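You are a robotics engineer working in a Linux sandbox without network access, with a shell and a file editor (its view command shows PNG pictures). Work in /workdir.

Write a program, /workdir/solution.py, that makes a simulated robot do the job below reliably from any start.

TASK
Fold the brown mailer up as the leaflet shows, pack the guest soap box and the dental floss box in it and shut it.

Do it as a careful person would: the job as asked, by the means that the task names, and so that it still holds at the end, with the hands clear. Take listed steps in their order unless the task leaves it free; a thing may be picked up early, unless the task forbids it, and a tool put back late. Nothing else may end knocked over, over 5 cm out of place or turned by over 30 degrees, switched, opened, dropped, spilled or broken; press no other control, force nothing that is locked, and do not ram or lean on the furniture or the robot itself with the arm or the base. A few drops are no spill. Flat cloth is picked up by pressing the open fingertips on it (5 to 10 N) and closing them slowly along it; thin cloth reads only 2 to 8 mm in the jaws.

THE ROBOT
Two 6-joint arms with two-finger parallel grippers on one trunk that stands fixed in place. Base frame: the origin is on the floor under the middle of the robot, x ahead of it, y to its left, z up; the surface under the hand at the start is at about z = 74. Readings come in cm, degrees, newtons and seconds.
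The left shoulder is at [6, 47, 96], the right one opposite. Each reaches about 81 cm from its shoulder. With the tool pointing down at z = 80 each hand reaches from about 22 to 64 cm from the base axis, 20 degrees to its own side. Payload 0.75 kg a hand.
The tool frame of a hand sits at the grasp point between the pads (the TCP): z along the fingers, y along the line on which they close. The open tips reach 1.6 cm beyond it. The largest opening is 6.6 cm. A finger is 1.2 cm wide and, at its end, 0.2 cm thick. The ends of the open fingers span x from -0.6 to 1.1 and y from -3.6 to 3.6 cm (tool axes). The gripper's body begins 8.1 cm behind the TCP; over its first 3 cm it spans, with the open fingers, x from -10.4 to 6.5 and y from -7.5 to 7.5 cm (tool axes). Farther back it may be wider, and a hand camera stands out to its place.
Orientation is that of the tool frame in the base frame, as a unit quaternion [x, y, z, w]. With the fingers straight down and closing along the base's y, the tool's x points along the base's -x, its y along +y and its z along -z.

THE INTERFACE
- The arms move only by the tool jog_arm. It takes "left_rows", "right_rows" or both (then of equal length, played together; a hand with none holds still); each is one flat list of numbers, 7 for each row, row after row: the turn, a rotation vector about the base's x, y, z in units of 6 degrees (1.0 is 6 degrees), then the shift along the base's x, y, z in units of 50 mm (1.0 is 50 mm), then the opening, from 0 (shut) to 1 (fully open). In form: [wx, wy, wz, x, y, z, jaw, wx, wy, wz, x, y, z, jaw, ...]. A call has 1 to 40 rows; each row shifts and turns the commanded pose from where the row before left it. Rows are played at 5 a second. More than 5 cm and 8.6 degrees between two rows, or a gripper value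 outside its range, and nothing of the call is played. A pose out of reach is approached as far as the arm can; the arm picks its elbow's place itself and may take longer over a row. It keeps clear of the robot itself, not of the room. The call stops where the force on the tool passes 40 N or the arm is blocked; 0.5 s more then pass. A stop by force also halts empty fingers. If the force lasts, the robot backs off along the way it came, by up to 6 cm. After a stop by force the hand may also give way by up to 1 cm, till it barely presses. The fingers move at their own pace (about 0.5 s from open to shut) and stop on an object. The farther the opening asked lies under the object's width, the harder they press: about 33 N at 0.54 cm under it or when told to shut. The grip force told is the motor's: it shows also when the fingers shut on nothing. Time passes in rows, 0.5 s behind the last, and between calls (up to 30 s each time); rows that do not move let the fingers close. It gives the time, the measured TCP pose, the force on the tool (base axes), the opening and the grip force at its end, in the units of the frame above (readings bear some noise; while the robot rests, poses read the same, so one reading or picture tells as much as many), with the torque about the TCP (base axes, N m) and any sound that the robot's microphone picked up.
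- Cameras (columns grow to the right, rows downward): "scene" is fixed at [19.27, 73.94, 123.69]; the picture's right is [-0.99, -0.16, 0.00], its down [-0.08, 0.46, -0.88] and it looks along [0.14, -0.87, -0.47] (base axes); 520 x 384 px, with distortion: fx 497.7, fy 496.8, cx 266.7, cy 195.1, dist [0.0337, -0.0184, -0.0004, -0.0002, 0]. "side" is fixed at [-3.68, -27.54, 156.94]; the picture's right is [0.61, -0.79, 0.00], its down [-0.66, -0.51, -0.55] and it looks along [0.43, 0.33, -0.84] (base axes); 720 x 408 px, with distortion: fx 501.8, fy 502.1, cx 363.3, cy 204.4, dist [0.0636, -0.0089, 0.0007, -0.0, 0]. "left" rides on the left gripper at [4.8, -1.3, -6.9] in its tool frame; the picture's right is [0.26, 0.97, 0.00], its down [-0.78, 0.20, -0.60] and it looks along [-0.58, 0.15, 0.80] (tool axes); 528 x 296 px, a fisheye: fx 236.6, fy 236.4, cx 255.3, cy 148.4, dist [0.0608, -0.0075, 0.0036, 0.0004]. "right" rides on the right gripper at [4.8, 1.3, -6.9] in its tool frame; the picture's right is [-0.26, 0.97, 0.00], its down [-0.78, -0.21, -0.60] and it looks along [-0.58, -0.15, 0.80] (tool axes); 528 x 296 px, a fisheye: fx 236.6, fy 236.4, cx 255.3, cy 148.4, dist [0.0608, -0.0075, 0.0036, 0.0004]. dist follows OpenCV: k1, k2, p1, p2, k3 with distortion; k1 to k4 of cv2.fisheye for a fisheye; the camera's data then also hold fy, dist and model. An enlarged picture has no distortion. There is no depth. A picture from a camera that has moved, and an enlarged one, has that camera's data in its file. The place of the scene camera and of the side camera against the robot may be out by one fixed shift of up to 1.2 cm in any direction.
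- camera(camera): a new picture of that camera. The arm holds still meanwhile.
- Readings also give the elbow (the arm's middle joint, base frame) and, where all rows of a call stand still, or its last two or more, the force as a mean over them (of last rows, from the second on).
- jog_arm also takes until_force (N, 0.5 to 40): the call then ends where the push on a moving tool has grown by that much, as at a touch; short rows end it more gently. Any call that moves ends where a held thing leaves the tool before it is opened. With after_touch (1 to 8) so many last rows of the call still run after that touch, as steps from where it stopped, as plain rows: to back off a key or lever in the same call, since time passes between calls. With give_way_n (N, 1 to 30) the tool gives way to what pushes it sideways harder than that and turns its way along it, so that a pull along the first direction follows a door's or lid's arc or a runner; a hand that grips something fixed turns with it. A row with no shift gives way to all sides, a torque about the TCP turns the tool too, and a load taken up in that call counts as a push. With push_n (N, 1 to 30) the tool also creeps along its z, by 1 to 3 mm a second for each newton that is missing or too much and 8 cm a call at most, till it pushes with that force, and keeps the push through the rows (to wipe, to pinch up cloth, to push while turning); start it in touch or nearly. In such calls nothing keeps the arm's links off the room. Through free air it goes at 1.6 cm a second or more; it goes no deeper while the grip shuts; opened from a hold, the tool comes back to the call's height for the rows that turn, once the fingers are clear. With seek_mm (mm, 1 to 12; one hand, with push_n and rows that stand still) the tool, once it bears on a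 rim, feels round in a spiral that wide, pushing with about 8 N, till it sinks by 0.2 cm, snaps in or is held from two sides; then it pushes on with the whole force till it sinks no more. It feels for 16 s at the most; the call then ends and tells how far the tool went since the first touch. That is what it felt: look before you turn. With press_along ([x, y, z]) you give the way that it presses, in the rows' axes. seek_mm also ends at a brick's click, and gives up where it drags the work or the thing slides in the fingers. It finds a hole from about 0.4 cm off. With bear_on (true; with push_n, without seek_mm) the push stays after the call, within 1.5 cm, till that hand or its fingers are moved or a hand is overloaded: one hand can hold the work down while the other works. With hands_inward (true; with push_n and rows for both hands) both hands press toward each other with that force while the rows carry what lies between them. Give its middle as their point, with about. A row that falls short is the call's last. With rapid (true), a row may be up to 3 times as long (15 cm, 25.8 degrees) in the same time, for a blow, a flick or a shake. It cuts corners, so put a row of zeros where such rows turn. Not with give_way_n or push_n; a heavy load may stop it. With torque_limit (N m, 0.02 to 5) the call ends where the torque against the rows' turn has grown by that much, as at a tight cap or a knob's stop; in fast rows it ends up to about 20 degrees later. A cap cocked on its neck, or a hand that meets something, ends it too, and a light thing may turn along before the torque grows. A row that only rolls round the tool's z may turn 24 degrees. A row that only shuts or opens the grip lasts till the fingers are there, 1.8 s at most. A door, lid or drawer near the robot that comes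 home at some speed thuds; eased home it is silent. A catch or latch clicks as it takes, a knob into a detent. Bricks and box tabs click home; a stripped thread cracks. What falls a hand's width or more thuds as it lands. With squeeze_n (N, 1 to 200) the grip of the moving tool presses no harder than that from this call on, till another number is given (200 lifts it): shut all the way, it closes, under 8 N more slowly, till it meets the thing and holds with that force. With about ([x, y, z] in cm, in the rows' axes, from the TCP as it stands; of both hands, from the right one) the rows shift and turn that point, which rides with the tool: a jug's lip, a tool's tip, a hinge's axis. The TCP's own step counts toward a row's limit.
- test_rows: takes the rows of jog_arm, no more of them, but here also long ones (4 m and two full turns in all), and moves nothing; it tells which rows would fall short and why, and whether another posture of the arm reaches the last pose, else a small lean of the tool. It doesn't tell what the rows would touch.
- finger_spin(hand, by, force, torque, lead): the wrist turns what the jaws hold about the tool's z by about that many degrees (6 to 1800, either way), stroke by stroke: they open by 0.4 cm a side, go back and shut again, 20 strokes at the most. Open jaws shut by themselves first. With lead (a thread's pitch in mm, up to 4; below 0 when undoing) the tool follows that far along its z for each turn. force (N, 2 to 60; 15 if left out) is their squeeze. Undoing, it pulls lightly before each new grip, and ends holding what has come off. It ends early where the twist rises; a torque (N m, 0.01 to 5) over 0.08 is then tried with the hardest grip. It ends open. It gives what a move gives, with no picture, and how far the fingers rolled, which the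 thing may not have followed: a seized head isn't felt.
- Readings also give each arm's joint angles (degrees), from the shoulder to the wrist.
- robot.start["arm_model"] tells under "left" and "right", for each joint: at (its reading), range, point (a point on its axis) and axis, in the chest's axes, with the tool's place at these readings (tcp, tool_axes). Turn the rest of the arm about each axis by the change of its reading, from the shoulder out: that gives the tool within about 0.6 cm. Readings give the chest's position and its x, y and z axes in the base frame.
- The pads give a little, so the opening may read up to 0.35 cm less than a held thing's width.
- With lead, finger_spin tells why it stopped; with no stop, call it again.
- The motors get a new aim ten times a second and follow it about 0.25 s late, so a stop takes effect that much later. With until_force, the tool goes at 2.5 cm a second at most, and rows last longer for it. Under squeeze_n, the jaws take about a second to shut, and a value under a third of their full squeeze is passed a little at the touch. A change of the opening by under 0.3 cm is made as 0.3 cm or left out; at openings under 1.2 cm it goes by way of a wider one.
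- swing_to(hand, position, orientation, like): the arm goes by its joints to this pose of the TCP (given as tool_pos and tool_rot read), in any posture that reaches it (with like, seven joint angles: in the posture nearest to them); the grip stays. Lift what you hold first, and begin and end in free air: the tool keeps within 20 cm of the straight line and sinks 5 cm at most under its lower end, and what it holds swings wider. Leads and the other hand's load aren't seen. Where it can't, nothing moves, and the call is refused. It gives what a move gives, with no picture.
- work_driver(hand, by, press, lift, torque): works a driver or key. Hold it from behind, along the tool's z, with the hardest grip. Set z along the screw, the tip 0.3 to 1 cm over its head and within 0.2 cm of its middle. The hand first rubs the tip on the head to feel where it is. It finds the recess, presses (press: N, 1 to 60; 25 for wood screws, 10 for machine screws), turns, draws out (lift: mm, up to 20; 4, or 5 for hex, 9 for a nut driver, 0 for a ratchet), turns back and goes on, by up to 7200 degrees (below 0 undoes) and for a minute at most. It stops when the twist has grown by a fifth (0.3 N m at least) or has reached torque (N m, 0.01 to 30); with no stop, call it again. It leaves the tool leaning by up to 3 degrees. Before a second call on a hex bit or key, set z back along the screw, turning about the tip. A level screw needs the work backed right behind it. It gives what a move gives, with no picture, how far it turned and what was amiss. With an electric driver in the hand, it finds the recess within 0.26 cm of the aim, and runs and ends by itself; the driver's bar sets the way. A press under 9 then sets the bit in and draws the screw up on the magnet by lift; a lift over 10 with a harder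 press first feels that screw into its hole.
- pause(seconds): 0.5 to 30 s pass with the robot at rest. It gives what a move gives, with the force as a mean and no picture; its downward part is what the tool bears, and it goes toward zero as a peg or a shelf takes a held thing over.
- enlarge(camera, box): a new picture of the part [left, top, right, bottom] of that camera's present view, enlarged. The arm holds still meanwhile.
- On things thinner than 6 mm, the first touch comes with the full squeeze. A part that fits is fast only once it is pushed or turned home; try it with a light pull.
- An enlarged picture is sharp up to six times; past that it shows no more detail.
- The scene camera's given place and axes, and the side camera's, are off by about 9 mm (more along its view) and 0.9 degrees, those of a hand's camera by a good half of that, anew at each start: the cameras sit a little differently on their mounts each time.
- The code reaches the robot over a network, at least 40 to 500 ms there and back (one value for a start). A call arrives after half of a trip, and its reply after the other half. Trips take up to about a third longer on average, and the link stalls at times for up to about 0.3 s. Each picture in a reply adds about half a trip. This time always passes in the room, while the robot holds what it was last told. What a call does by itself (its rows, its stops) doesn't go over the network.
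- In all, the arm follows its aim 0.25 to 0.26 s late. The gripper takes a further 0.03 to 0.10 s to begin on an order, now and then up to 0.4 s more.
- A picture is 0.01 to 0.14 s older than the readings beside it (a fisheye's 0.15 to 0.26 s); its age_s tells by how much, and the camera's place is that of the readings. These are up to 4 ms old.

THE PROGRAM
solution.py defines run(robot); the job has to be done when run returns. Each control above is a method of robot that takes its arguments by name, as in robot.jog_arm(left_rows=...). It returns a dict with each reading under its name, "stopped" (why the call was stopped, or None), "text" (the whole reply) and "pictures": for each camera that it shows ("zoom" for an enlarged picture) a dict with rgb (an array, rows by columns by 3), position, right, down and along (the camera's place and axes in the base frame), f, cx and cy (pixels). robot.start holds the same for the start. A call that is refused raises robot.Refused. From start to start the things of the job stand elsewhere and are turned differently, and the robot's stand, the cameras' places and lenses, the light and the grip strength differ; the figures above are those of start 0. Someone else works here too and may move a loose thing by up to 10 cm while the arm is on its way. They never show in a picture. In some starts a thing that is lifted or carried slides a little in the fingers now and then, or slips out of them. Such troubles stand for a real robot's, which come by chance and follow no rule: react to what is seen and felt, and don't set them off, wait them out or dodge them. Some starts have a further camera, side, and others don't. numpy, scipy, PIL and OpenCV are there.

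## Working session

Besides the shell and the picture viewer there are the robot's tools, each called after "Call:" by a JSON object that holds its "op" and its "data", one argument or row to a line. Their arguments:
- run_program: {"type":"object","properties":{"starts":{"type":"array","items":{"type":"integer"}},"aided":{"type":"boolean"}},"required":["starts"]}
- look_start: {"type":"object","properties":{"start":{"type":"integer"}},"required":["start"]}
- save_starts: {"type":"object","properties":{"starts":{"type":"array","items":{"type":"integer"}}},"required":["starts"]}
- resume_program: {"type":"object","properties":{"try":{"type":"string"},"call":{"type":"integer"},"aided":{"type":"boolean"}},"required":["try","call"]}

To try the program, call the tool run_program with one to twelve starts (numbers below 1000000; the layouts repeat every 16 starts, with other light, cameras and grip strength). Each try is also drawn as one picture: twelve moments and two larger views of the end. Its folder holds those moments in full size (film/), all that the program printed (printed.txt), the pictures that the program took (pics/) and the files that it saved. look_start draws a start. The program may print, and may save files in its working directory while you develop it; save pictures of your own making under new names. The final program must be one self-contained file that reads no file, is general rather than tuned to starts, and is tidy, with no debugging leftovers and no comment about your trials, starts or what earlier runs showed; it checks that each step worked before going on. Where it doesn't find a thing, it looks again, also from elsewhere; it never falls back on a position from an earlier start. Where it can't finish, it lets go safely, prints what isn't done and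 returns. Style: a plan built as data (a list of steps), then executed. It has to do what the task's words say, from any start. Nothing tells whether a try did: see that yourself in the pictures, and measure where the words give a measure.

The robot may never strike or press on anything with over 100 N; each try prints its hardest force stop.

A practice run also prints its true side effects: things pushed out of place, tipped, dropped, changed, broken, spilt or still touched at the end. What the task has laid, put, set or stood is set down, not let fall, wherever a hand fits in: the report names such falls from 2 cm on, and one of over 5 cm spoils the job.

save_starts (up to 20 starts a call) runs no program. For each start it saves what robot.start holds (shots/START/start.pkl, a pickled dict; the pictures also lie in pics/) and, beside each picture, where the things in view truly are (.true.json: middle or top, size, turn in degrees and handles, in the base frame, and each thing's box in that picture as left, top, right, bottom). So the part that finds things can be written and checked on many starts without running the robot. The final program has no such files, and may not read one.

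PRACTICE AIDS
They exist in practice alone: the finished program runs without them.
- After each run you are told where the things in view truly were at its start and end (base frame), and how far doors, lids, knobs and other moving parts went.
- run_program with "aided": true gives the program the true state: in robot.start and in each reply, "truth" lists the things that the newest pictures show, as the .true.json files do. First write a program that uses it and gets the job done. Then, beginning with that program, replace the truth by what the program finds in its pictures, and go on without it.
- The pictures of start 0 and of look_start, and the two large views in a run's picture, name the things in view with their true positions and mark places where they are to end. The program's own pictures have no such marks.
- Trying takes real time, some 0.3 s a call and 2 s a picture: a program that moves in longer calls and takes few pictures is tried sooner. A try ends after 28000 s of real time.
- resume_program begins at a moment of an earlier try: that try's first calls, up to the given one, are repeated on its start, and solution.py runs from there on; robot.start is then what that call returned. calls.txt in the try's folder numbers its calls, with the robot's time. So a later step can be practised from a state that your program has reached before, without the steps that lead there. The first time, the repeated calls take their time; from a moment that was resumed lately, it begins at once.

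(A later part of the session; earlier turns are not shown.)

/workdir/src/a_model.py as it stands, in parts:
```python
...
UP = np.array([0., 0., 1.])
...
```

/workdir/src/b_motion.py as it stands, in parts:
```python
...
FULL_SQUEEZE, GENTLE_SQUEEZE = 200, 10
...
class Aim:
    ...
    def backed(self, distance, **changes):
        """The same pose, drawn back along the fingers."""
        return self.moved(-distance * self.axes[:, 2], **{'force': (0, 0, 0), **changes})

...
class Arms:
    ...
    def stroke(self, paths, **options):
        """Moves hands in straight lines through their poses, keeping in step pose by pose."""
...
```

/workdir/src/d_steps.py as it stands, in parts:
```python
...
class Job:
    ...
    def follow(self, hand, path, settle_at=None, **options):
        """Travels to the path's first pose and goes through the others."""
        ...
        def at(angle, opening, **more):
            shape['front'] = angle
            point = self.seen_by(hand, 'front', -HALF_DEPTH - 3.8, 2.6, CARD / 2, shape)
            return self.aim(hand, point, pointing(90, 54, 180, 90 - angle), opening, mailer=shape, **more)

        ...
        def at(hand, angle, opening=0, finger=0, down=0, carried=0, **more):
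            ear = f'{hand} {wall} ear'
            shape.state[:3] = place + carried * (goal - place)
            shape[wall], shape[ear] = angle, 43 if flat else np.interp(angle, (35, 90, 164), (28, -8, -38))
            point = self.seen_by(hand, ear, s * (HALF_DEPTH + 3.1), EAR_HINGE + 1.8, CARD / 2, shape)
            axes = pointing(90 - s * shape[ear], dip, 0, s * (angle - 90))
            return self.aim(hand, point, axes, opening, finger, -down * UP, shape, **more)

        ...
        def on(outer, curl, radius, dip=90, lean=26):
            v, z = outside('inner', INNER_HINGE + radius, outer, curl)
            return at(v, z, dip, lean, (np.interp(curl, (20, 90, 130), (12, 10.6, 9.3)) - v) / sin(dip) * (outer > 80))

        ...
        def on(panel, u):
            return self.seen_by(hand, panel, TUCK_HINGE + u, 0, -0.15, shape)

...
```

```bash
cd /workdir && cat src/b_motion.py; diff <(sed -n '/def roll_side/,/def fold_tuck/p' keep/src_056/d_steps.py) /dev/null | cut -c3-
```

```text
# ---------------------------------------------------------------- moving the arms

SLACK = vec(0.08, 0.73, 0.46, 0.2, 0.2, 0.2)          # degrees a joint trails its command
GIVE = vec(0.68, 0.21, 0.25, 0.6, 0.3, 1.5)           # degrees a joint gives per N m
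ROW_SHIFT, ROW_TURN = 4.95, 8.5
FULL_SQUEEZE, GENTLE_SQUEEZE = 200, 10


class Bumped(Failed):
    """A move was stopped by force."""


class Aim:
    """A pose for a hand: where a fingertip (finger +1 or -1) or the point between both (0) is to be.

    force is what the hand is to exert there, pace the cm per row on the way, rows the least rows."""

    def __init__(self, point, axes, opening, finger=0, force=(0, 0, 0), pace=1.5, rows=1):
        self.point, self.axes, self.opening, self.finger = vec(*point), axes, opening, finger
        self.force, self.pace, self.rows = vec(*force), pace, rows

    def tcp(self):
        return self.point - self.axes @ (TIP + (0, self.finger * self.opening / 2, 0))

    def but(self, **changes):
        return Aim(**{**vars(self), **changes})

    def moved(self, shift, **changes):
        return self.but(point=self.point + shift, **changes)

    def backed(self, distance, **changes):
        """The same pose, drawn back along the fingers."""
        return self.moved(-distance * self.axes[:, 2], **{'force': (0, 0, 0), **changes})

    def by_finger(self, finger):
        return self.moved(self.axes[:, 1] * (finger - self.finger) * self.opening / 2, finger=finger)

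    def rows_to(self, goal):
        start = self.by_finger(goal.finger)
        angle = np.linalg.norm(to_rotvec(goal.axes @ self.axes.T))
        return int(np.ceil(max(np.linalg.norm(goal.point - start.point) / goal.pace, angle / 6.5, goal.rows) - 1e-6))

    def toward(self, goal, part):
        start = self.by_finger(goal.finger)
        return goal.but(axes=from_rotvec(part * to_rotvec(goal.axes @ self.axes.T)) @ self.axes,
                        **{key: (1 - part) * getattr(start, key) + part * getattr(goal, key)
                           for key in ('point', 'opening', 'force')})


def hand_balls(hand, opening):
    """Balls (x, y, z, radius) in the tool frame that cover a hand and its wrist."""
    w = opening / 2
    balls = [(5.4, -1.4 * SIDE[hand], -8.3, 1.8), (-9.8, 0, -11.6, 3.3), (-6, 0, -11.6, 3.3),
             (-0.5, 0, -12, 4.3), (-0.5, 0, -16, 4.3), (0, 0, -20, 4.3)]
    for s in (1, -1):
        balls += [(0.3, s * (w + 0.2), 1.0, 0.8), (0.2, s * (w + 0.6), -0.8, 1.6), (0, s * (w + 1.2), -3.2, 2.5),
                  (0, s * (w + 1.7), -6, 3.0), (-0.2, s * 3.0, -9.2, 2.5), (-0.2, s * 6.0, -9.2, 2.5)]
    return np.array(balls)


class Arm:
    """Turns true poses into rows, allowing for the joints' offsets, slack, sag and give."""

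    def __init__(self, hand, reply):
        self.hand = hand
        self.offsets = np.zeros(6)
        self.trim = np.zeros(6)
        self.sense = np.zeros(6)
        self.squeeze = FULL_SQUEEZE
        self.read(reply)
        self.forget_command()

    def read(self, reply):
        hand = self.hand
        self.tcp = np.array(reply[hand + '_tool_pos'])
        self.tool = Rotation.from_quat(reply[hand + '_tool_rot']).as_matrix()
        self.force = np.array(reply[hand + '_wrist_force'])
        self.width = reply[hand + '_grip_width']
        q = np.delete(reply[hand + '_joint angles'], 2)
        position, tool, axes, places = forward(hand, q)
        slopes = np.vstack([np.radians(np.cross(axes, position - places)).T * 8, axes.T * 0.8, np.eye(6)])
        misfit = np.r_[(self.tcp - position) * 8, to_rotvec(self.tool @ tool.T) * 0.8, np.zeros(6)]
        self.reading = q + np.linalg.lstsq(slopes, misfit, rcond=None)[0]

    @property
    def joints(self):
        return self.reading + self.offsets

    def pose(self, finger=0, q=None):
        """Where the hand truly is, or would be at joint angles q."""
        position, tool = forward(self.hand, self.joints if q is None else q)[:2]
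        return Aim(position + tool @ TIP, tool, self.width).by_finger(finger)

    def forget_command(self, q=None):
        """Takes the arm to be commanded to true joint angles q, or to where it stands."""
        self.wanted = self.joints if q is None else q
        self.aim, self.goal = self.pose(q=self.wanted), self.wanted - self.offsets
        self.trim, self.sense = np.zeros(6), np.zeros(6)
        self.command = forward(self.hand, self.goal - self.sag(self.goal))[:2]

    def correct(self, offsets):
        """Takes new joint offsets, without moving."""
        self.wanted = self.wanted + offsets - self.offsets
        self.offsets = offsets
        self.aim = self.pose(q=self.wanted)

    def sag(self, q):
        _, tool, _, places = forward(self.hand, q)
        elbow, wrist = places[2:4] - places[0]
        moment = (0.82 * elbow + 1.25 * wrist + 7.2 * tool[:, 2])[:2] @ unit(wrist[:2]) * 0.0981
        return vec(0, 0.195 * moment, 0, 0, 0, 0)

    def solve(self, aim, like):
        """The joint angles for a pose that lie nearest to like, and how far they are from possible."""
        sets, short = inverse(self.hand, aim.tcp(), aim.axes)
        q = min((like + wrap(q - like) for q in sets), key=lambda q: np.abs(q - like).sum())
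        return q, short + np.abs(q - np.clip(q, JOINT_LOW, JOINT_HIGH)).max() / 10

    def strain(self, aims, like):
        """How far from possible it is to go through some poses, beginning with joint angles near like."""
        q, worst = self.solve(aims[0], like)
        for before, after in zip(aims, aims[1:]):
            for part in (0.33, 0.67, 1):
                q, excess = self.solve(before.toward(after, part), q)
                worst = max(worst, excess)
        return worst

    def posture(self, aims):
        """The joint angles at the first pose from which all the others are best reached in one go."""
        return min(inverse(self.hand, aims[0].tcp(), aims[0].axes)[0], key=lambda q: 1000 * self.strain(aims, q)
                   + np.abs(q - self.wanted).max() + 120 * (q[4] * self.wanted[4] < 0))

    def row(self, q, opening, force):
        """The row that brings the true joint angles to q, pressing with force."""
        position, tool, axes, places = forward(self.hand, q)
        torque = np.cross(axes, position + tool @ TIP - places) @ force / 100
        goal = q - self.offsets + self.trim
        self.sense = np.clip(self.sense + (goal - self.goal) / 0.08, -1, 1)
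        self.wanted, self.goal = q, goal
        position, tool = forward(self.hand, goal + GIVE * torque + SLACK * self.sense - self.sag(q))[:2]
        shift, spin = position - self.command[0], to_rotvec(tool @ self.command[1].T)
        part = 1 / max(1, np.linalg.norm(shift) / ROW_SHIFT, np.linalg.norm(spin) / ROW_TURN)
        self.behind = part < 1
        self.command = (self.command[0] + part * shift, from_rotvec(part * spin) @ self.command[1])
        return [*(part * spin / 6), *(part * shift / 5), np.clip(opening / FULL_OPEN, 0, 1)]

    def balls(self, q, opening):
        position, tool, _, places = forward(self.hand, q)
        balls = hand_balls(self.hand, opening)
        balls[:, :3] = balls[:, :3] @ tool.T + position
        return np.vstack([balls, [(*(places[3] + part * (places[2] - places[3])), 4) for part in (0.2, 0.4, 0.6)]])


def apart(balls, others):
    """For each of some balls, the gap to the nearest of some others."""
    return (np.linalg.norm(balls[:, None, :3] - others[None, :, :3], axis=2) - others[:, 3]).min(1) - balls[:, 3]


def clearance(balls, others):
    """The least gap between some balls and other balls, the table and the robot's own deck."""
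    deck = np.hypot(np.maximum(balls[:, 0] - 17.5, 0), np.maximum(balls[:, 2] - 84.5, 0))
    return min(apart(balls, others).min(), (np.minimum(deck, balls[:, 2] - TABLE) - balls[:, 3]).min())


class Arms:
    """Both arms: straight strokes through poses, and free travel that keeps clear of things."""

    def __init__(self, robot):
        self.robot = robot
        self.arms = {hand: Arm(hand, robot.start) for hand in SIDE}
        self.heard = ''

    def __getitem__(self, hand):
        return self.arms[hand]

    def take(self, reply):
        self.heard += reply['text']
        for arm in self.arms.values():
            arm.read(reply)

    def wait(self, seconds):
        self.take(self.robot.pause(seconds=seconds))

    def anchor(self, hand, q=None):
        """Rows only add to the commanded pose; this sets it outright, by the joints: to q or to where the hand is."""
        arm = self[hand]
        arm.forget_command(q)
        self.take(self.robot.swing_to(hand=hand, position=arm.command[0].tolist(),
                                      orientation=Rotation.from_matrix(arm.command[1]).as_quat().tolist(),
                                      like=np.insert(arm.goal, 2, 0).tolist()))

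    def play(self, tracks, **options):
        """Plays, for each hand, a list of (joint angles, opening, force)."""
        done = 0
        while done < max(map(len, tracks.values())) or any(self[hand].behind for hand in tracks):
            rows, count = {hand + '_rows': [] for hand in tracks}, 0
            while count < 40 and (done + count < max(map(len, tracks.values()))
                                  or any(self[hand].behind for hand in tracks)):
                for hand, track in tracks.items():
                    rows[hand + '_rows'] += map(float, self[hand].row(*track[min(done + count, len(track) - 1)]))
                count += 1
            reply = self.robot.jog_arm(**rows, squeeze_n=min(self[hand].squeeze for hand in tracks), **options)
            self.take(reply)
            if reply['stopped']:
                meant = {hand: (arm.aim, arm.wanted) for hand, arm in self.arms.items()}
                for arm in self.arms.values():
                    arm.forget_command()
                if 'left the tool' not in reply['stopped']:
                    raise Bumped(reply['stopped'])
                count = min(count, int(re.search(r'row (\d+)|$', reply['stopped'])[1] or count))
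                for hand, (aim, wanted) in meant.items():
                    self[hand].aim = aim
                    tracks.setdefault(hand, [(wanted, aim.opening, aim.force)])
            elif 'out of reach' in reply['text']:
                for hand in tracks:
                    self.anchor(hand)
                raise Bumped('a pose was out of reach')
            done += count

    def stroke(self, paths, **options):
        """Moves hands in straight lines through their poses, keeping in step pose by pose."""
        tracks = {hand: [] for hand in paths}
        for index in range(max(map(len, paths.values()))):
            goals = {hand: path[min(index, len(path) - 1)] for hand, path in paths.items()}
            count = max(self[hand].aim.rows_to(goals[hand]) for hand, path in paths.items() if index < len(path))
            for hand, goal in goals.items():
                arm, track = self[hand], tracks[hand]
                for k in range(count):
                    aim = arm.aim.toward(goal, (k + 1) / count)
                    track.append((arm.solve(aim, track[-1][0] if track else arm.wanted)[0], aim.opening, aim.force))
                arm.aim = goal
        self.play(tracks, **options)

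    def settle(self, *hands, within=0.25):
        """Trims hands in free air till they read where they are meant to be."""
        for _ in range(2):
            off = [hand for hand in hands
                   if np.linalg.norm(self[hand].pose(self[hand].aim.finger).point - self[hand].aim.point) > within]
            if not off:
                break
            for hand in off:
                error = self[hand].wanted - self[hand].joints
                self[hand].trim += 0.7 * np.clip(error, -1, 1) * (np.abs(error) > (0.06, 0.06, 0.1, 0.25, 0.15, 0.4))
            self.stroke({hand: [self[hand].aim.but(rows=1)] for hand in off})

    def route(self, hand, goal, opening, obstacles):
        """A joint path from where the hand is to the joint angles goal, bowed as far as it needs to keep clear."""
        arm = self[hand]
        start = arm.wanted
        ends = [forward(hand, q)[3][3] for q in (start, goal)]
        widest = max(opening, arm.aim.opening)
        need = min(2.0, *(clearance(arm.balls(q, widest), obstacles) - 0.3 for q in (start, goal)))

        def joints_at(part, bow):
            wrist = ends[0] + part * (ends[1] - ends[0]) + bow * min(1, 1.6 * sin(180 * part))
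            late = np.clip((part - 0.15) / 0.7, 0, 1) if bow.any() else part
            return np.r_[inverse(hand, wrist + WRIST_TO_TCP * UP, np.eye(3))[0][0][:3],
                         (start + late * (goal - start))[3:]]

        best = None
        for back, out, up in [(0, 0, 0), (0, 0, 4), (0, 4, 4), (0, 0, 9), (0, 8, 8), (4, 4, 14), (0, 14, 14),
                              (6, 10, 22), (0, 20, 24)]:
            bow = vec(-back, SIDE[hand] * out, up)
            gap = min(clearance(arm.balls(joints_at(part, bow), widest), obstacles) for part in np.linspace(0, 1, 25))
            if best is None or gap > best[0]:
                best = (gap, bow)
            if gap >= need:
                break
        parts = np.linspace(0, 1, 41)
        path = [joints_at(part, best[1]) for part in parts]
        poses = [forward(hand, q)[:2] for q in path]
        effort = np.cumsum([0] + [max(np.linalg.norm(b[0] - a[0]) / 4, np.linalg.norm(to_rotvec(b[1] @ a[1].T)) / 7.8,
                                      np.abs(q - p).max() / 12, 1e-6)
                                  for a, b, p, q in zip(poses, poses[1:], path, path[1:])])
        steps = np.linspace(0, effort[-1], int(effort[-1]) + 2)[1:]
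        return [joints_at(part, best[1]) for part in np.interp(steps, effort, parts)]

    def travel(self, paths, obstacles):
        """Takes hands through free air to the first pose of their paths; in turn if they would meet on the way."""
        goals = {hand: self[hand].posture(path) for hand, path in paths.items()}

        def way(hand, other_at):
            near = np.vstack([obstacles, self[OTHER[hand]].balls(other_at, self[OTHER[hand]].aim.opening)])
            return self.route(hand, goals[hand], paths[hand][0].opening, near)

        def gap(legs):
            at, gaps = {hand: self[hand].wanted for hand in SIDE}, [1.5]
            for leg in legs:
                for k in range(max(map(len, leg.values()))):
                    at.update({hand: route[min(k, len(route) - 1)] for hand, route in leg.items()})
                    gaps.append(apart(*(self[hand].balls(at[hand], FULL_OPEN) for hand in SIDE)).min())
            return min(gaps)

        choices = [[{hand: way(hand, goals.get(OTHER[hand], self[OTHER[hand]].wanted)) for hand in paths}]]
        if len(paths) == 2 and gap(choices[0]) < 1.5:
            choices += [[{hand: way(hand, self[OTHER[hand]].wanted)}, {OTHER[hand]: choices[0][0][OTHER[hand]]}]
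                        for hand in SIDE]
        for leg in max(choices, key=gap):
            self.cross(leg, {hand: path[0].opening for hand, path in paths.items()})
        for hand, path in paths.items():
            self[hand].aim = path[0]

    def cross(self, routes, openings):
        """Plays joint paths; where a wrist passes through straight, which rows cannot steer, it goes by its joints."""
        while routes:
            count = min((k for route in routes.values() for k, q in enumerate(route) if abs(q[4]) < 10), default=999)
            for hand in routes:
                self[hand].trim = np.zeros(6)
            if count:
                self.play({hand: [(q, openings[hand], np.zeros(3)) for q in route[:count]] for hand, route in routes.items()})
            routes = {hand: route[count:] for hand, route in routes.items() if route[count:]}
            for hand, route in list(routes.items()):
                if abs(route[0][4]) < 10:
                    past = min([k for k, q in enumerate(route) if abs(q[4]) >= 10] + [len(route) - 1, 4])
                    self.anchor(hand, route[past])
                    routes[hand] = route[past + 1:]
            routes = {hand: route for hand, route in routes.items() if route}
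47d0
    def roll_side(self, hand):
        """Stands a side up, rolls it over the ears and presses on it till its tab clicks into the slot."""
        self.hold(OTHER[hand], 'clamp')
        names = [f'{hand} {name}' for name in ROLL]
        outer, curl = self.mailer[names[0]], self.mailer[names[1]] + self.mailer[names[2]]

        def at(v, z, dip=90, lean=25, opening=0, **more):
            axes = pointing(90, dip, -90) @ rot_y(-lean)
            return self.aim(hand, (-0.9, v, z), axes, opening, -1, **{'pace': 0.8, **more})

        def outside(panel, v, outer, curl):
            top = min(0.75 * curl, 85)
            return self.seen_by(hand, f'{hand} {panel}', 0, v, -0.1, self.mailer.but(dict(zip(names, (outer, top, curl - top)))))[1:]

        def on(outer, curl, dip=90, lean=25, radius=4.0):
            v, z = outside('inner', INNER_HINGE + radius, outer, curl)
            return at(v, z, dip, lean, max(2.5 * (curl < 90), (9.2 - v) / sin(dip)) * (outer > 80))

        def astride(outer, curl):
            inner = outside('inner', INNER_HINGE + 3.5, outer, curl)
            v, z = outside('outer', HALF_WIDTH + 4.3, outer, curl) - inner
            return at(*inner, np.degrees(np.arctan2(v, -z)), np.interp(outer, (40, 90), (5, 25)), np.hypot(v, z))

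        free, over = at(7.3, 1.5, opening=2.4, rows=3), at(8.4, 7.3, rows=3)
        down = [on(90, 130, 86), on(90, 148, radius=4.3), on(90, 160, radius=4.7), on(90, 170, radius=5),
                on(90, 178, radius=5.2), at(8.2, 0.7, opening=0.6, rows=5), free, free.backed(6.5), over]
        if curl < 70:
            path = [at(24, 4, 48, 5), at(22.3, 0.6, 48, 5), at(20.6, 0.6, 48, 5), at(20.2, 1.8, 45, 5), at(19.6, 3.8, 40, 5),
                    on(40, 5, 40, 5), on(58, 7, 48, 5), on(72, 9, 62, 5), on(86, 22, 74, 12), on(90, 45, 76, 20),
                    on(90, 68, 76), on(90, 90, 76), on(90, 110, 80)] + down
        elif outer < 72:
            touch = astride(outer, curl)
            path = [touch.backed(6), touch.backed(1.5), touch, astride((outer + 90) / 2, curl),
                    astride(90, max(curl, 110))] + down
        else:
            path = [at(4.5, 9, opening=5.5), at(4.5, 7, opening=5.5), at(4.5, 2.5, opening=5.5)] + down[2:]
        self.clicked.discard(hand)
        self.arms.heard = ''
        self.follow(hand, path, 1)
        self.arms.settle(hand)
        self.arms.stroke({hand: [at(8.4, 6.2, force=-12 * UP, rows=5), at(8.4, 6.2, force=-12 * UP, rows=4), over,
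                                 at(12, 11, 80, pace=3)]})
        self.mailer = self.mailer.but(dict.fromkeys(names, 90))
        if 'click' in self.arms.heard:
            self.clicked.add(hand)

    def fold_tuck(self, hand):
```

```bash
cd /workdir && sed -n '/the mailer/,$p' src/a_model.py | head -130; ls sim tools; cat sim/dev.py
```

```text
# ---------------------------------------------------------------- the mailer

CARD = 0.3
HALF_DEPTH, HALF_WIDTH = 5.15, 8.82
EAR_HINGE, WING_HINGE, INNER_HINGE = 8.49, 7.68, 15.31
LID_HINGE, TUCK_HINGE = 10.95, 20.88


def blank_panels():
    """Each panel's parent, hinge and outline as it lies in the flat blank."""
    def mirrored(half):
        return half + [(u, -v) for u, v in half[::-1]]

    table = [('bottom', None, (0, 0), (1, 0), mirrored([(-5.15, 8.82), (5.15, 8.82)])),
             ('front', 'bottom', (-5.15, 0), (-1, 0), mirrored([(-10.9, 8.49), (-5.15, 8.49)])),
             ('back', 'bottom', (5.15, 0), (1, 0), mirrored([(5.15, 8.49), (10.95, 8.49)])),
             ('lid', 'back', (10.95, 0), (1, 0), mirrored([(10.95, 7.68), (20.88, 7.68)])),
             ('tuck', 'lid', (20.88, 0), (1, 0),
              mirrored([(20.88, 7.24), (23.8, 7.24), (24.93, 6.94), (25.75, 6.1), (26.04, 5.0)]))]
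    ear = [(5.47, 8.49), (5.47, 12.8), (5.88, 13.2), (9.17, 13.2), (10.62, 10.8), (10.78, 8.49)]
    wing = [(11.28, 7.68), (11.38, 8.55), (11.72, 9.35), (12.3, 10.18), (13.15, 11.0), (14.2, 11.8),
            (15.45, 12.58), (18.55, 12.58), (20.27, 7.68)]
    outer = [(-5.15, 8.82), (-5.29, 9.4), (-5.29, 14.63), (5.29, 14.63), (5.29, 9.4), (5.15, 8.82)]
    for side, s in SIDE.items():
        for name, parent, outline in [
                ('back ear', 'back', ear), ('front ear', 'front', [(-u, v) for u, v in ear]),
                ('wing', 'lid', wing), ('outer', 'bottom', outer),
                ('top', side + ' outer', [(-4.9, 14.63), (-4.9, 15.31), (4.9, 15.31), (4.9, 14.63)]),
                ('inner', side + ' top', [(-4.9, 15.31), (-4.57, 20.85), (4.57, 20.85), (4.9, 15.31)])]:
            table.append((f'{side} {name}', parent, (0, s * outline[0][1]), (0, s), [(u, s * v) for u, v in outline]))
    panels = {}
    for name, parent, pivot, outward, outline in table:
        outline = np.array(outline, float)
        if cv2.contourArea(outline.astype(np.float32), oriented=True) < 0:
            outline = outline[::-1]
        panels[name] = dict(parent=parent, pivot=vec(*pivot, CARD / 2), axis=vec(outward[1], -outward[0], 0),
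                            outline=outline)
    return panels


PANELS = blank_panels()
CREASES = list(PANELS)[1:]


class Mailer:
    """Where the mailer lies and how far each crease is folded: x, y, heading, then the creases."""

    def __init__(self, x, y, heading):
        self.state = np.r_[x, y, heading, np.zeros(len(CREASES))]

    def __getitem__(self, crease):
        return self.state[3 + CREASES.index(crease)]

    def __setitem__(self, crease, degrees):
        self.state[3 + CREASES.index(crease)] = degrees

    def copy(self):
        twin = Mailer(0, 0, 0)
        twin.state = self.state.copy()
        return twin

    def but(self, folds):
        twin = self.copy()
        for crease, degrees in folds.items():
            twin[crease] = degrees
        return twin

    @property
    def axes(self):
        return rot_z(self.state[2])

    def at(self, u, v, z):
        """A point of the mailer's frame in the base frame."""
        return vec(*self.state[:2], TABLE) + self.axes @ vec(u, v, z)

    def local(self, point):
        return (point - self.at(0, 0, 0)) @ self.axes

    def frames(self):
        """For each panel, the rotation and shift that take its flat points to where they are."""
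        frames = {'bottom': (self.axes, self.at(0, 0, 0))}
        for name, degrees in zip(CREASES, self.state[3:]):
            panel = PANELS[name]
            axes, shift = frames[panel['parent']]
            own = axes @ turn(panel['axis'], degrees)
            frames[name] = (own, shift + (axes - own) @ panel['pivot'])
        return frames

    def point(self, panel, u, v, z=CARD / 2):
        """Where a point of the flat blank is now."""
        axes, shift = self.frames()[panel]
        return axes @ vec(u, v, z) + shift


# ---------------------------------------------------------------- the goods

GOODS = {'guest soap box': vec(6.8, 4.4, 1.8), 'dental floss box': vec(5.2, 4.0, 1.7)}


class Good:
    """One of the small boxes: the middle of its underside, and the heading of its long side."""

    def __init__(self, name, place, heading):
        self.name, self.size, self.place, self.heading = name, GOODS[name], vec(*place), heading

    def corners(self):
        return (corners((-0.5, 0.5), (-0.5, 0.5), (0, 1)) * self.size) @ rot_z(self.heading).T + self.place
sim:
dev.py
full.py
lsim.py
snap1.pkl
snap10.pkl
snap11.pkl
snap12.pkl
snap13.pkl
snap14.pkl
snap15.pkl
snap16.pkl
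snap17.pkl
snap18.pkl
snap19.pkl
snap2.pkl
snap20.pkl
snap21.pkl
snap22.pkl
snap23.pkl
snap3.pkl
snap4.pkl
snap5.pkl
snap6.pkl
snap7.pkl
snap8.pkl
snap9.pkl

tools:
calfit.py
cam.py
e
ed.py
flatfit.py
log.sh
mk.py
post.py
servo.py
servo2.py
servo3.py
sheet.py
summ.py
v.py
# dev.py FROM TO [seed=..] [film=n] [view=az,el;az,el] [t=a,b] [half=..] [at=u,v,z] [P overrides]
import sys,os,pickle
sys.path.insert(0,'/workdir/sim')
from lsim import *
np.set_printoptions(precision=1,suppress=True,linewidth=200)
for f in('b_motion','c_vision','d_steps'): exec(compile(open(f'/workdir/src/{f}.py').read(),f'/workdir/src/{f}.py','exec'))
class Eyes:
    def __init__(s,robot,arms): s.sim=robot
    def view(s,h): return None
    def track(s,m=None,*a,**k):
        m=Mailer(0,0,0); m.state=s.sim.truth()+s.sim.rng.normal(0,1,3+len(CREASES))*np.r_[.08,.08,.3,[1.5]*len(CREASES)]*s.sim.noise; return m,1
    def spot(s,hand,n,near=None): t=s.sim.item(n.split()[1]); t=t[[0,1,3]]+s.sim.rng.normal(0,1,3)*(.1,.1,1.5)*s.sim.noise; return Good(n,(*t[:2],TABLE if near is None else near[2]),t[2])
def _survey(s):
    s.mailer=s.eyes.track()[0]; s.room=np.full(GRID.shape[:2],20,np.float32); s.goods={n:s.eyes.spot(0,n) for n in GOODS}; s.places={'blank':vec(s.robot.P.get('X',33),0,0),'box':vec(41,0,0)}
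    s.clicked={h for h in SIDE if s.mailer[h+' outer']>80}; s.packed={n:0 for n in GOODS if s.robot.P.get('packed')}
Job.survey=_survey; PLAN=make_plan()
def short(t): return 'M %.1f %.1f %.0f | '%tuple(t[:3])+' '.join('%s=%.0f'%(''.join(w[0] for w in n.split()) if ' ' in n else n,a) for n,a in zip(CREASES,t[3:]) if abs(a)>2.5)
def state(job): return pickle.dumps(({h:vars(a) for h,a in job.arms.arms.items()},{k:v for k,v in vars(job).items() if k not in('arms','eyes','robot')}))
def restore(job,z):
    A,J=pickle.loads(z)
    for h in SIDE: vars(job.arms[h]).update(A[h])
    vars(job).update(J)
AB={(''.join(w[0] for w in n.split()) if ' ' in n else n):n for n in CREASES}
def setup(sim,init):
    init=dict(init); a=sim.m.joint('m').qposadr[0]; N=sim.rng.normal(0,1,3)*sim.noise
    x,y,h=init.pop('x',39.5)+N[0]*.7,init.pop('y',0)+N[1]*.7,np.radians(init.pop('h',0)+N[2]*2); sim.d.qpos[a:a+7]=(x/100,y/100,.7401,np.cos(h/2),0,0,np.sin(h/2))
    for n,v in init.items():
        for nn in([n] if n in AB else ['l'+n,'r'+n]):
            j=sim.m.joint(AB[nn]).qposadr[0]; q,r=v if isinstance(v,tuple) else [v+sim.rng.normal(0,1.5)*sim.noise]*2; sim.d.qpos[j]=np.radians(q); sim.m.qpos_spring[j]=np.radians(r)
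    sim.wait(0.5); sim.film=[]
def go(a,b,seed=0,noise=1,save=True,quiet=False,layout=-1,init=None,**kw):
    sim=Sim(layout,seed,noise,**kw); job=Job(sim)
    if init: setup(sim,init); job.survey()
    elif a>0: z=pickle.load(open(f'/workdir/sim/snap{a}.pkl','rb')); sim.load(z[0]); restore(job,z[1])
    for i in range(a,b+1):
        st=PLAN[i]; sim.tag='%d'%i; n0=len(sim.film)
        try: st.act[0](job,*st.act[1:]); job.seen=False
        except Failed as e: print('FAILED',i,repr(e)); b=-1
        if not quiet:
            print(i,st.words,'t=%.0f'%sim.d.time,short(sim.truth()),*([sim.item(n) for n in('soap','floss') if n in st.words]))
            if len(sim.film)>n0:
                T=np.degrees([f[2][sim.ha] for f in sim.film[n0:]]); print('     max',short(np.r_[0,0,0,T.max(0)*(T.max(0)>T[-1]+8)])[13:],end=' |')
            print('    ','; '.join('%s/%s %.0fN@%.0f'%(k[1],k[2],v[1],v[0]) for k,v in sim.events.items() if k[0]==sim.tag).replace('left','L').replace('right','R').replace('_finger','f'))
        if b<0: break
        if save: pickle.dump((sim.save(),state(job)),open(f'/workdir/sim/snap{i+1}.pkl','wb'))
    return sim,job
def film(sim,n,views,t=None,half=17,at=(0,0,6),cols=6,W=230,H=200):
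    F=[f for f in sim.film if t is None or t[0]<=f[0]<=t[1]]; a=sim.m.joint('m').qposadr[0]
    Q=np.array([f[2] for f in F]); e=np.cumsum(np.r_[0,np.abs(np.diff(Q[:,sim.ha],axis=0)).max(1).clip(0,0.1)+0.1*np.abs(np.diff(Q[:,:16],axis=0)).max(1)+1e-5])
    cells=[]
    for k in np.searchsorted(e,np.linspace(e[-1]/n/2,e[-1],n)):
        f=F[min(k,len(F)-1)]; im=np.vstack([sim.render(f[2],np.r_[f[2][a:a+2]*100,74]+at,az,el,half,W,H) for az,el in views]); cv2.putText(im,'%s %.1f'%(f[1],f[0]),(3,12),0,0.4,(200,0,0),1); im[:,-1]=255; im[-2:]=255; cells.append(im)
    while len(cells)%cols: cells.append(cells[0]*0)
    cv2.imwrite('/workdir/view/a.png',np.vstack([np.hstack(cells[i:i+cols]) for i in range(0,len(cells),cols)])[...,::-1])
def trace(sim,h,t0,t1,every=1):
    d=mujoco.MjData(sim.m); last=None
    for t,tag,q in [f for f in sim.film if t0<=f[0]<=t1][::every]:
        if last is not None and np.abs(q-last).max()<2e-3: continue
        last=q; d.qpos[:]=q; mujoco.mj_kinematics(sim.m,d); b=d.body('bottom'); B=b.xmat.reshape(3,3); yaw=np.degrees(np.arctan2(B[1,0],B[0,0]))
        T=[((d.body(h+'_finger%d'%i).xpos*100+d.body(h+'_hand').xmat.reshape(3,3)@TIP-np.r_[b.xpos[:2]*100,74])@rot_z(yaw)) for i in(0,1)]
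        print('%.1f'%t,*['(%.2f %.2f %.2f)'%tuple(x) for x in T[:1+(np.linalg.norm(T[0]-T[1])>.2)]],short(np.r_[b.xpos[:2]*100,yaw,np.degrees(q[sim.ha])*(np.abs(q[sim.ha]-sim.film[0][2][sim.ha])>.05)]),'tilt %.0f'%np.degrees(np.arccos(min(1,B[2,2]))) if B[2,2]<.9995 else '')
if __name__=='__main__':
    kw={k:eval('dict(%s)'%v if k=='init' else v) for k,v in(x.split('=',1) for x in sys.argv[3:])}; fk={k:kw.pop(k) for k in('t','half','at','cols','W','H') if k in kw}; n=kw.pop('film',0); views=np.reshape(kw.pop('view',(200,30)),(-1,2)); seeds=kw.pop('seeds',None); tr=kw.pop('tr',None)
    a,b=int(sys.argv[1]),int(sys.argv[2])
    if seeds:
        from multiprocessing import Pool
        def one(sd):
            sim,job=go(a,b,seed=sd,save=False,quiet=True,**kw); bad=[k for k,v in sim.events.items() if 'STOP' in k or 'LIMIT' in k[2] or (not any('finger' in x for x in k) and v[1]>3)]
            return '%d k%.2f f%.2f c%.2f t%.2f '%(sd,*[sim.P[k] for k in('k','mu_f','mu_c','mu_t')])+(short(sim.truth()) if 'pack' not in PLAN[b].words else short(sim.truth())[:16]+str([(job.mailer.local(sim.item(n)[:3]).round(1).tolist(),int(sim.item(n)[3])) for n in('soap','floss')]))+' '+' '.join('/'.join(k)[:30] for k in bad)
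        for r in Pool(2).imap(one,range(1,seeds+1)): print(r)
    else:
        sim,job=go(a,b,save=kw.pop('save','seed' not in kw),**kw)
        if tr: trace(sim,['right','left'][tr[0]],*tr[1:])
        if n: film(sim,n,views,**fk)
```

```bash
cd /workdir && export OMP_NUM_THREADS=1 && tools/e <<'EOF'
sub(D,"""        self.follow(hand, path + [on(90, 160, 3.5), on(90, 170, 3.6)], 1)
        self.arms[hand].squeeze = GENTLE_SQUEEZE
        self.arms.stroke({hand: [at(8.5, 2.4, finger=0, rows=7), at(8.5, 0.9, finger=0, force=-22 * UP, rows=7)]})
""","""        pinch = at(8.5, 2.2, finger=0, rows=5)
        self.follow(hand, path + [on(90, 160, 3.5), on(90, 170, 3.6), pinch, pinch], 1)
        self.arms[hand].squeeze = GENTLE_SQUEEZE
        self.arms.stroke({hand: [pinch, pinch.backed(-0.6, force=-22 * UP, rows=7)]})
""")
sub(D,"""    # -------- the goods

    # -------- folding""","""    # -------- folding""")
sub(D,"""    def nearer_hand(self, place):""","""    # -------- the goods

    def nearer_hand(self, place):""")
EOF
time python3 sim/dev.py 20 21 "init=back=85,front=85,be=85,fe=84,o=5,x=41" seeds=16
```

```text
1 k1.51 f1.09 c0.60 t0.54 M 42.2 -0.9 -1 | front=87 back=87 lbe=90 lfe=90 lo=90 lt=90 li=90 rbe=84 rfe=84 ro=3 
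2 k1.36 f0.89 c0.83 t0.35 M 41.9 -0.1 2 | front=86 back=85 lbe=90 lfe=90 lo=90 lt=90 li=90 rbe=85 rfe=82 ro=5 
3 k1.25 f0.87 c0.83 t0.46 M 40.3 -0.4 2 | front=87 back=85 lbe=90 lfe=90 lo=90 lt=90 li=90 rbe=81 rfe=83 ro=5 
4 k1.77 f0.95 c0.89 t0.35 M 41.0 -0.1 -3 | front=86 back=85 lbe=90 lfe=90 lo=90 lt=90 li=90 rbe=86 rfe=83 ro=6 
5 k1.68 f1.04 c0.73 t0.39 M 40.2 -0.2 0 | front=86 back=85 lbe=90 lfe=90 lo=90 lt=90 li=90 rbe=83 rfe=84 ro=6 
6 k1.52 f0.90 c0.68 t0.41 M 41.8 0.3 1 | front=86 back=85 lbe=90 lfe=90 lo=90 lt=90 li=90 rbe=87 rfe=84 ro=5 
7 k1.58 f1.07 c0.82 t0.38 M 39.9 -0.7 -2 | front=86 back=83 lbe=89 lfe=89 lo=89 lt=81 li=92 rbe=85 rfe=83 ro=5 
8 k1.40 f1.10 c0.66 t0.50 M 40.6 -1.7 -0 | front=86 back=87 lbe=90 lfe=90 lo=90 lt=90 li=90 rbe=87 rfe=80 ro=6 
9 k1.72 f0.89 c0.76 t0.50 M 41.7 -1.0 -5 | front=87 back=85 lbe=90 lfe=90 lo=90 lt=90 li=90 rbe=85 rfe=84 ro=5 
10 k1.77 f0.86 c0.84 t0.36 M 41.0 -1.2 0 | front=86 back=85 lbe=90 lfe=90 lo=90 lt=90 li=90 rbe=85 rfe=85 ro=4 
11 k1.28 f0.95 c0.76 t0.34 M 41.9 -0.4 -1 | front=86 back=85 lbe=90 lfe=90 lo=90 lt=90 li=90 rbe=86 rfe=84 ro=5 
12 k1.35 f1.08 c0.62 t0.37 M 41.3 -0.5 -1 | front=86 back=83 lbe=89 lfe=89 lo=89 lt=80 li=97 rbe=85 rfe=84 ro=5 
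13 k1.72 f1.06 c0.83 t0.39 M 41.6 0.0 -1 | front=87 back=85 lbe=90 lfe=90 lo=90 lt=90 li=90 rbe=86 rfe=82 
14 k1.70 f0.91 c0.80 t0.52 M 41.9 -0.2 -2 | front=86 back=85 lbe=90 lfe=90 lo=90 lt=90 li=90 rbe=85 rfe=82 ro=4 
15 k1.62 f1.04 c0.67 t0.34 M 40.6 -1.8 1 | front=85 back=85 lbe=90 lfe=90 lo=90 lt=90 li=90 rbe=86 rfe=86 ro=5 
16 k1.54 f0.93 c0.58 t0.41 M 41.0 -1.6 3 | front=86 back=85 lbe=90 lfe=90 lo=90 lt=90 li=90 rbe=82 rfe=85 ro=7 
real	1m14.826s
user	2m21.676s
sys	0m0.218s
```

```bash
cd /workdir && cat tools/mk.py; cat tools/log.sh; ls runs | tail -8
```

```text
# mk.py FIRST LAST [run-folder to resume from] [truth=0]
import sys,base64,pickle,glob
a=[x for x in sys.argv[1:] if '=' not in x]; kw=dict(x.split('=') for x in sys.argv[1:] if '=' in x)
src=''.join(open(f).read() for f in sorted(glob.glob('/workdir/src/[a-d]_*.py'))); state=''
if len(a)>2:
    d=sorted(glob.glob(f'/workdir/runs/{a[2]}*'))[0]; b=open(f'{d}/state{a[0]}.pkl','rb').read(); state=base64.b64encode(b).decode(); print('resume',d.split('/')[-1],'call',pickle.loads(b)[3]['n'])
extra=open(kw['extra']).read() if 'extra' in kw else ''
open('/workdir/solution.py','w').write(src+f'\nVERBOSE={[w for w in kw.get("v","").split(",") if w]}\nFIRST,LAST,MOST,STATE={a[0]},{a[1]},{kw.get("most",3)},{state!r}\n'+open('/workdir/exp/real.py').read()+extra)
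#!/bin/bash
d=$(ls -d /workdir/runs/* | sort -t/ -k4 -n | tail -${1:-1} | head -1); echo $d; cat $d/log.txt | cut -c1-${2:-200}
052_start1
053_start1
054_start1
055_start1
055_start6
056_start1
056_start6
057_start6
```

```bash
cd /workdir && cat exp/real.py; python3 tools/mk.py 12 23 056_start6 v=roll,slow most=4
```

```text
# ======== practice harness
import pickle,base64,time,traceback
from scipy.optimize import least_squares
np.set_printoptions(precision=2,suppress=True,linewidth=200)
_log=open('log.txt','w')
def ab(n): return ''.join(w[0] for w in n.split()) if ' ' in n else n
def short(t,ref=None,lim=2.5): return 'M %.1f %.1f %.1f | '%tuple(t[:3])+' '.join('%s=%.0f'%(ab(n),a) for i,(n,a) in enumerate(zip(CREASES,t[3:])) if abs(a-(0 if ref is None else ref[3+i]))>lim)
NAMES={'back wall':'back','front wall':'front','lid':'lid','tuck flap':'tuck',**{f'{s} {a}':f'{s} {b}' for s in SIDE for a,b in(('outer wall','outer'),('wall top','top'),('inner wall','inner'),('back ear','back ear'),('front ear','front ear'),('lid wing','wing'))}}
CENTRE={n:(lambda m:(m['m10']/m['m00'],m['m01']/m['m00']))(cv2.moments(p['outline'].astype(np.float32))) for n,p in PANELS.items()}
class Spy:
    def __init__(s,robot): s.robot=robot; s.n=0; s.start=robot.start; s.Refused=robot.Refused; s.true=Mailer(0,0,0); s.things={}; s.scene=robot.start.get('pictures',{}).get('scene'); s.t=0; s.fresh=set(); s.note(robot.start); s.shown=s.true.state*0
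    def note(s,r):
        t=r.get('truth') or []; s.t=r.get('clock',s.t)
        seen={}
        for x in (t['things'] if isinstance(t,dict) else t):
            n=x['name'].replace('brown mailer ',''); s.things[n]=x
            if n=='brown mailer': s.true.state[:3]=(*x['centre'][:2],wrap(x['yaw']+90))
            if n in NAMES and 'now' in x: s.true[NAMES[n]]=x['now']; s.fresh.add(NAMES[n]); seen[NAMES[n]]=x['centre']
        lost=[c for c in CREASES if c not in seen and any(carried_by(c,n) for n in seen)]
        if lost and r.get('pictures'):
            was=np.array([s.true[c] for c in lost])
            def res(a):
                for c,v in zip(lost,a): s.true[c]=v
                return np.concatenate([s.true.point(n,*CENTRE[n])-c for n,c in seen.items()]+[(a-was)*0.004])
            if np.abs(res(was)).max()>0.35: res(least_squares(res,was).x)
    def __getattr__(s,name):
        def f(**k):
            r=getattr(s.robot,name)(**k); s.n+=1; s.note(r)
            if r.get('stopped'): log('   STOP call',s.n,r['stopped'])
            if name not in('camera','enlarge'):
                for l in r['text'].split('\n'):
                    if l and not re.match(r'(left|right)(_tool|_wrist|_grip|_joint|_elbow|_mean| joints)|chest|clock|stop',l): log('   TXT call',s.n,l[:200])
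            return r
        return f
    def zoom(s,P,half):
        p=s.scene; H,W=p['rgb'].shape[:2]; u,v=View(p).project(P); k=half*p['f']/np.linalg.norm(P-p['position'])
        a=min(k*W/H,W/2); k=a*H/W; u=np.clip(u,a,W-a); v=np.clip(v,k,H-k)
        return s.enlarge(camera='scene',box=[int(u-a),int(v-k),int(u+a),int(v+k)])
    def peek(s,tag,wide=True,views=(),guess=None):
        if not s.things: return
        if wide: s.fresh=set(); s.zoom(s.true.at(0,0,7),14)
        if 'left front ear' not in s.fresh and 40<s.true['front'] and s.true['left inner']<60: s.zoom(s.true.point('left front ear',-9,9),1.5)
        if not {'lid','tuck','left wing'}<=s.fresh and s.true['back']>40: s.zoom(s.true.point('lid',20,7),2.5)
        if s.true['left inner']>60 and s.true['right inner']>60:
            for n in('tuck','left wing','right wing','lid'):
                if n not in s.fresh: s.zoom((guess or s.true).point(n,*CENTRE[n]),1.5)
                for v in views:
                    a,b=v.project((guess or s.true).point(n,*CENTRE[n]))
                    if n not in s.fresh and 16<a<510 and 10<b<285: s.enlarge(camera=v.hand,box=[int(a-15),int(b-9),int(a+15),int(b+9)])
        m=s.things['brown mailer']
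        log('  ',tag,'c%d'%s.n,short(s.true.state,s.shown,LIM),'tilt %s'%m['tilt'] if m['tilt'] else ''); s.shown=np.where(np.abs(s.true.state-s.shown)>LIM,s.true.state,s.shown)
LIM=0.7 if 'fine' in VERBOSE else 2.5
_run=run; _Job=Job; _print=print
def log(*a,**k): _print(*a,file=_log,flush=True,**k)
def print(*a): log('!!',*a); _print(*a)
class Enough(BaseException): pass
def run(robot):
    spy=Spy(robot); job=Job(spy); eyes=job.eyes; record=[]; step=[0,FIRST]; PLAN=make_plan(); tried=Counter()
    if STATE:
        A,J,E,S=pickle.loads(base64.b64decode(STATE))
        for h in SIDE: vars(job.arms[h]).update(A[h]); job.arms[h].read(robot.start); job.arms[h].aim=Aim(**A[h]['aim'])
        vars(job).update(J); vars(eyes).update(E); vars(spy).update(S); job.goods={n:Good(n,*g) for n,g in J.get('goods',{}).items()}
        job.mailer=Mailer(0,0,0); job.mailer.state=job._m; spy.true.state=spy._t; spy.scene['rgb']=np.zeros(spy._shape,np.uint8); spy.camera(camera='scene')
    else:
        for h in SIDE: job.arms.anchor(h)
    def keep(kind,views,**k): record.append(dict(kind=kind,step=step[0],n=step[1],call=spy.n,views=[(v.picture,v.hand,v.reading) for v in views],true=spy.true.state.copy(),things=dict(spy.things),cal=eyes.calibration.copy(),**k))
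    track0,cal0,wait0,spot0,view0,att0=eyes.track,eyes.calibrate,job.arms.wait,eyes.spot,eyes.view,job.attempt
    shown=[job.mailer.state*0]; lastv=[0]
    def view(h): lastv[0]=view0(h); return lastv[0]
    def track(views,guess,*a,**k):
        m,sh=track0(views,guess,*a,**k); keep('track',views,guess=guess.state.copy(),args=(a,k),got=m.state.copy(),fresh=set(spy.fresh))
        err=(m.state-spy.true.state)*np.r_[1,1,1,[c in spy.fresh for c in CREASES]]; spy.fresh=set()
        if sh<0.5 or spy.things and np.any(np.abs(err)>doubts(.5,2,6)): log('      err',short(err,lim=6),'share %.2f'%sh)
        return m,sh
    def spot(hand,name,near=None):
        g=spot0(hand,name,near); keep('spot',[lastv[0]],name=name,near=near); t=spy.things.get(name)
        if not g: log('      spot none',name,near)
        elif t and ('spot' in VERBOSE or np.abs(g.place[:2]-t['centre'][:2]).max()>.7 or abs(wrap(g.heading-t['yaw'],180))>5): log('      spot',g.place[:2].round(1),'err',(g.place[:2]-t['centre'][:2]).round(1),round(wrap(g.heading-t['yaw'],180)))
        return g
    def calibrate(views,guess,*a,**k):
        out=cal0(views,guess,*a,**k); keep('cal',views,guess=guess.state.copy()); log('   cal',out[0].state[:3],'err',out[0].state[:3]-spy.true.state[:3],'share %.2f'%out[1]); return out
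    stroke0=job.arms.stroke
    def stroke(paths,**k):
        stroke0(paths,**k)
        if any(w in PLAN[step[0]].words for w in VERBOSE):
            for h in paths: a=job.arms[h]; log('     ',h[0],'aim',job.mailer.local(a.aim.point),'d',job.mailer.local(a.pose(a.aim.finger).point)-job.mailer.local(a.aim.point),'F',a.force.round(),a.width)
    job.arms.stroke=stroke
    def wait(t):
        wait0(t)
        if t>=1 and any(w in PLAN[step[0]].words for w in VERBOSE): spy.peek('wait')
        spy.fresh=set()
    def attempt(st):
        i=step[0]=[p.words for p in PLAN].index(st.words); tried[i]+=1
        if i>LAST or tried[i]>MOST: raise Enough()
        att0(st); step[1]+=1; m=job.mailer.state
        log('#%d [%d] %s t%.0f c%d'%(step[1],i,st.words.replace('the ',''),spy.t,spy.n),short(m,shown[0],3.5),*[g.place[:2].round(1) for n,g in job.goods.items() if n in st.words],'' if st.done[0](job,*st.done[1:]) else 'UNDONE'); shown[0]=np.where(np.abs(m-shown[0])>3.5,m,shown[0])
        pickle.dump(({h:vars(a)|{'aim':vars(a.aim)} for h,a in job.arms.arms.items()},{k:v for k,v in vars(job).items() if k not in('arms','eyes','mailer','robot','attempt')}|{'_m':job.mailer.state,'goods':{n:(g.place,g.heading) for n,g in job.goods.items()}},dict(calibration=eyes.calibration),dict(n=spy.n,scene={**spy.scene,'rgb':None},_shape=spy.scene['rgb'].shape,_t=spy.true.state)),open('state%d.pkl'%step[1],'wb'))
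    eyes.track,eyes.calibrate,job.arms.wait,eyes.spot,eyes.view,job.attempt=track,calibrate,wait,spot,view,attempt
    try:
        log('LEFT',[s.words for s in work(job,PLAN)][:2]); job.let_go()
    except Enough: pass
    except Exception: log(*[l for l in traceback.format_exc().split('\n') if '^^' not in l and '~~' not in l][-6:],sep='\n')
    pickle.dump(record,open('views.pkl','wb'))

def slow_follow(self, hand, path, settle_at=None, **options):
    self.travel({hand: path})
    if settle_at is not None:
        if settle_at: self.arms.stroke({hand: path[1:settle_at + 1]})
        self.arms.settle(hand)
    rest = path[(settle_at or 0) + 1:]
    if len(rest)<5: return self.arms.stroke({hand: rest}, **options) if rest else None
    for a in rest:
        self.arms.stroke({hand: [a]}, **options); self.arms.robot.peek('x')
        if 'cam' in VERBOSE: self.arms.robot.camera(camera=hand)
if 'slow' in VERBOSE: Job.follow=slow_follow
resume 056_start6 call 201
```

Call:
{"op": "resume_program", "data": {
  "try": "056_start6",
  "call": 201,
  "aided": true
}}

```text
start 6: the program ran to its end; ended at 1059 s after 393 calls; force stops 0; side effects: none; picture: runs/058_start6/film.png
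truly, at the start (base frame, cm): brown mailer middle [32.1, -5.0, 74.1], turned -96.0 degrees; guest soap box middle [46.5, 18.6, 74.9], turned 88.0 degrees; brown mailer inside top [32.5, -5.1, 74.3], turned -96.0 degrees; dental floss box middle [26.6, -31.5, 74.8], turned 8.0 degrees; brown mailer right wall top middle [30.7, -19.9, 74.1], turned to -0.0 degrees (shut 90.0, open 0.0); brown mailer right back ear middle [39.0, -16.5, 74.1], turned to 0.0 degrees (shut 90.0, open 0.0); brown mailer right inner wall middle [30.4, -23.1, 74.1], turned to -0.0 degrees (shut 90.0, open 0.0); brown mailer right outer wall middle [31.0, -16.7, 74.1], turned to -0.0 degrees (shut 90.0, open 0.0); brown mailer right lid wing middle [47.1, -16.3, 74.1], turned to 0.0 degrees (shut 90.0, open 0.0); brown mailer right front ear middle [23.2, -14.9, 74.1], turned to -0.0 degrees (shut 90.0, open 0.0); brown mailer back wall middle [40.2, -5.8, 74.1], turned to -0.0 degrees (shut 90.0, open 0.0); brown mailer left front ear middle [25.3, 6.4, 74.1], turned to -0.0 degrees (shut 90.0, open 0.0); brown mailer left outer wall middle [33.3, 6.7, 74.1], turned to -0.0 degrees (shut 90.0, open 0.0); brown mailer left wall top middle [33.6, 9.9, 74.1], turned to -0.0 degrees (shut 90.0, open 0.0); brown mailer front wall middle [24.2, -4.2, 74.1], turned to 0.0 degrees (shut 90.0, open 0.0); brown mailer lid middle [48.0, -6.6, 74.1], turned to -0.0 degrees (shut 90.0, open 0.0)
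truly, at the end (base frame, cm): brown mailer middle [38.8, 0.1, 74.1], turned -91.0 degrees; guest soap box middle [46.3, 34.7, 74.9], turned 106.0 degrees; brown mailer inside top [39.2, 0.1, 74.3], turned -91.0 degrees; dental floss box middle [26.6, -31.5, 74.8], turned 8.0 degrees; brown mailer left inner wall middle [39.0, 13.3, 82.1], turned to 10.0 degrees (shut 90.0, open 0.0); brown mailer left wall top middle [39.0, 12.7, 79.0], turned to 18.6 degrees (shut 90.0, open 0.0); brown mailer left lid wing middle [45.1, 9.9, 84.9], turned to 0.1 degrees (shut 90.0, open 0.0); brown mailer right lid wing middle [44.9, -9.8, 84.9], turned to 0.7 degrees (shut 90.0, open 0.0); brown mailer right inner wall middle [38.7, -17.9, 75.1], turned to 8.8 degrees (shut 90.0, open 0.0); brown mailer left outer wall middle [39.0, 10.8, 76.4], turned to 51.2 degrees (shut 90.0, open 0.0); brown mailer right wall top middle [38.7, -14.9, 74.5], turned to 0.9 degrees (shut 90.0, open 0.0); brown mailer left front ear middle [35.8, 8.7, 77.1], turned to 89.2 degrees (shut 90.0, open 0.0); brown mailer right front ear middle [35.6, -8.5, 77.1], turned to 85.6 degrees (shut 90.0, open 0.0); brown mailer left back ear middle [42.1, 8.7, 77.1], turned to 88.1 degrees (shut 90.0, open 0.0); brown mailer right back ear middle [41.9, -8.6, 77.1], turned to 84.0 degrees (shut 90.0, open 0.0); brown mailer right outer wall middle [38.7, -11.6, 74.3], turned to 2.8 degrees (shut 90.0, open 0.0)
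truly, parts that move: brown mailer right wall top turns from 90 (shut) to 0 (open) degrees: -0 at the start, -0 to 1.1 on the way, 0.9 at the end; brown mailer right back ear turns from 90 (shut) to 0 (open) degrees: 0 at the start, -35 to 148 on the way, 84 at the end; brown mailer right inner wall turns from 90 (shut) to 0 (open) degrees: -0 at the start, -0 to 9 on the way, 8.8 at the end; brown mailer right outer wall turns from 90 (shut) to 0 (open) degrees: -0 at the start, -0 to 3.4 on the way, 2.8 at the end; brown mailer right lid wing turns from 90 (shut) to 0 (open) degrees: 0 at the start, 0 to 0.8 on the way, 0.7 at the end; brown mailer right front ear turns from 90 (shut) to 0 (open) degrees: -0 at the start, -36.7 to 146.1 on the way, 85.6 at the end; brown mailer back wall turns from 90 (shut) to 0 (open) degrees: -0 at the start, -0 to 93.4 on the way, 84.8 at the end; brown mailer left front ear turns from 90 (shut) to 0 (open) degrees: -0 at the start, -36.1 to 150.6 on the way, 89.2 at the end
Trouble with "roll the left side in": a pose was out of reach
Trouble with "roll the left side in": a pose was out of reach
Trouble with "roll the left side in": a pose was out of reach
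Trouble with "roll the left side in": a pose was out of reach
```

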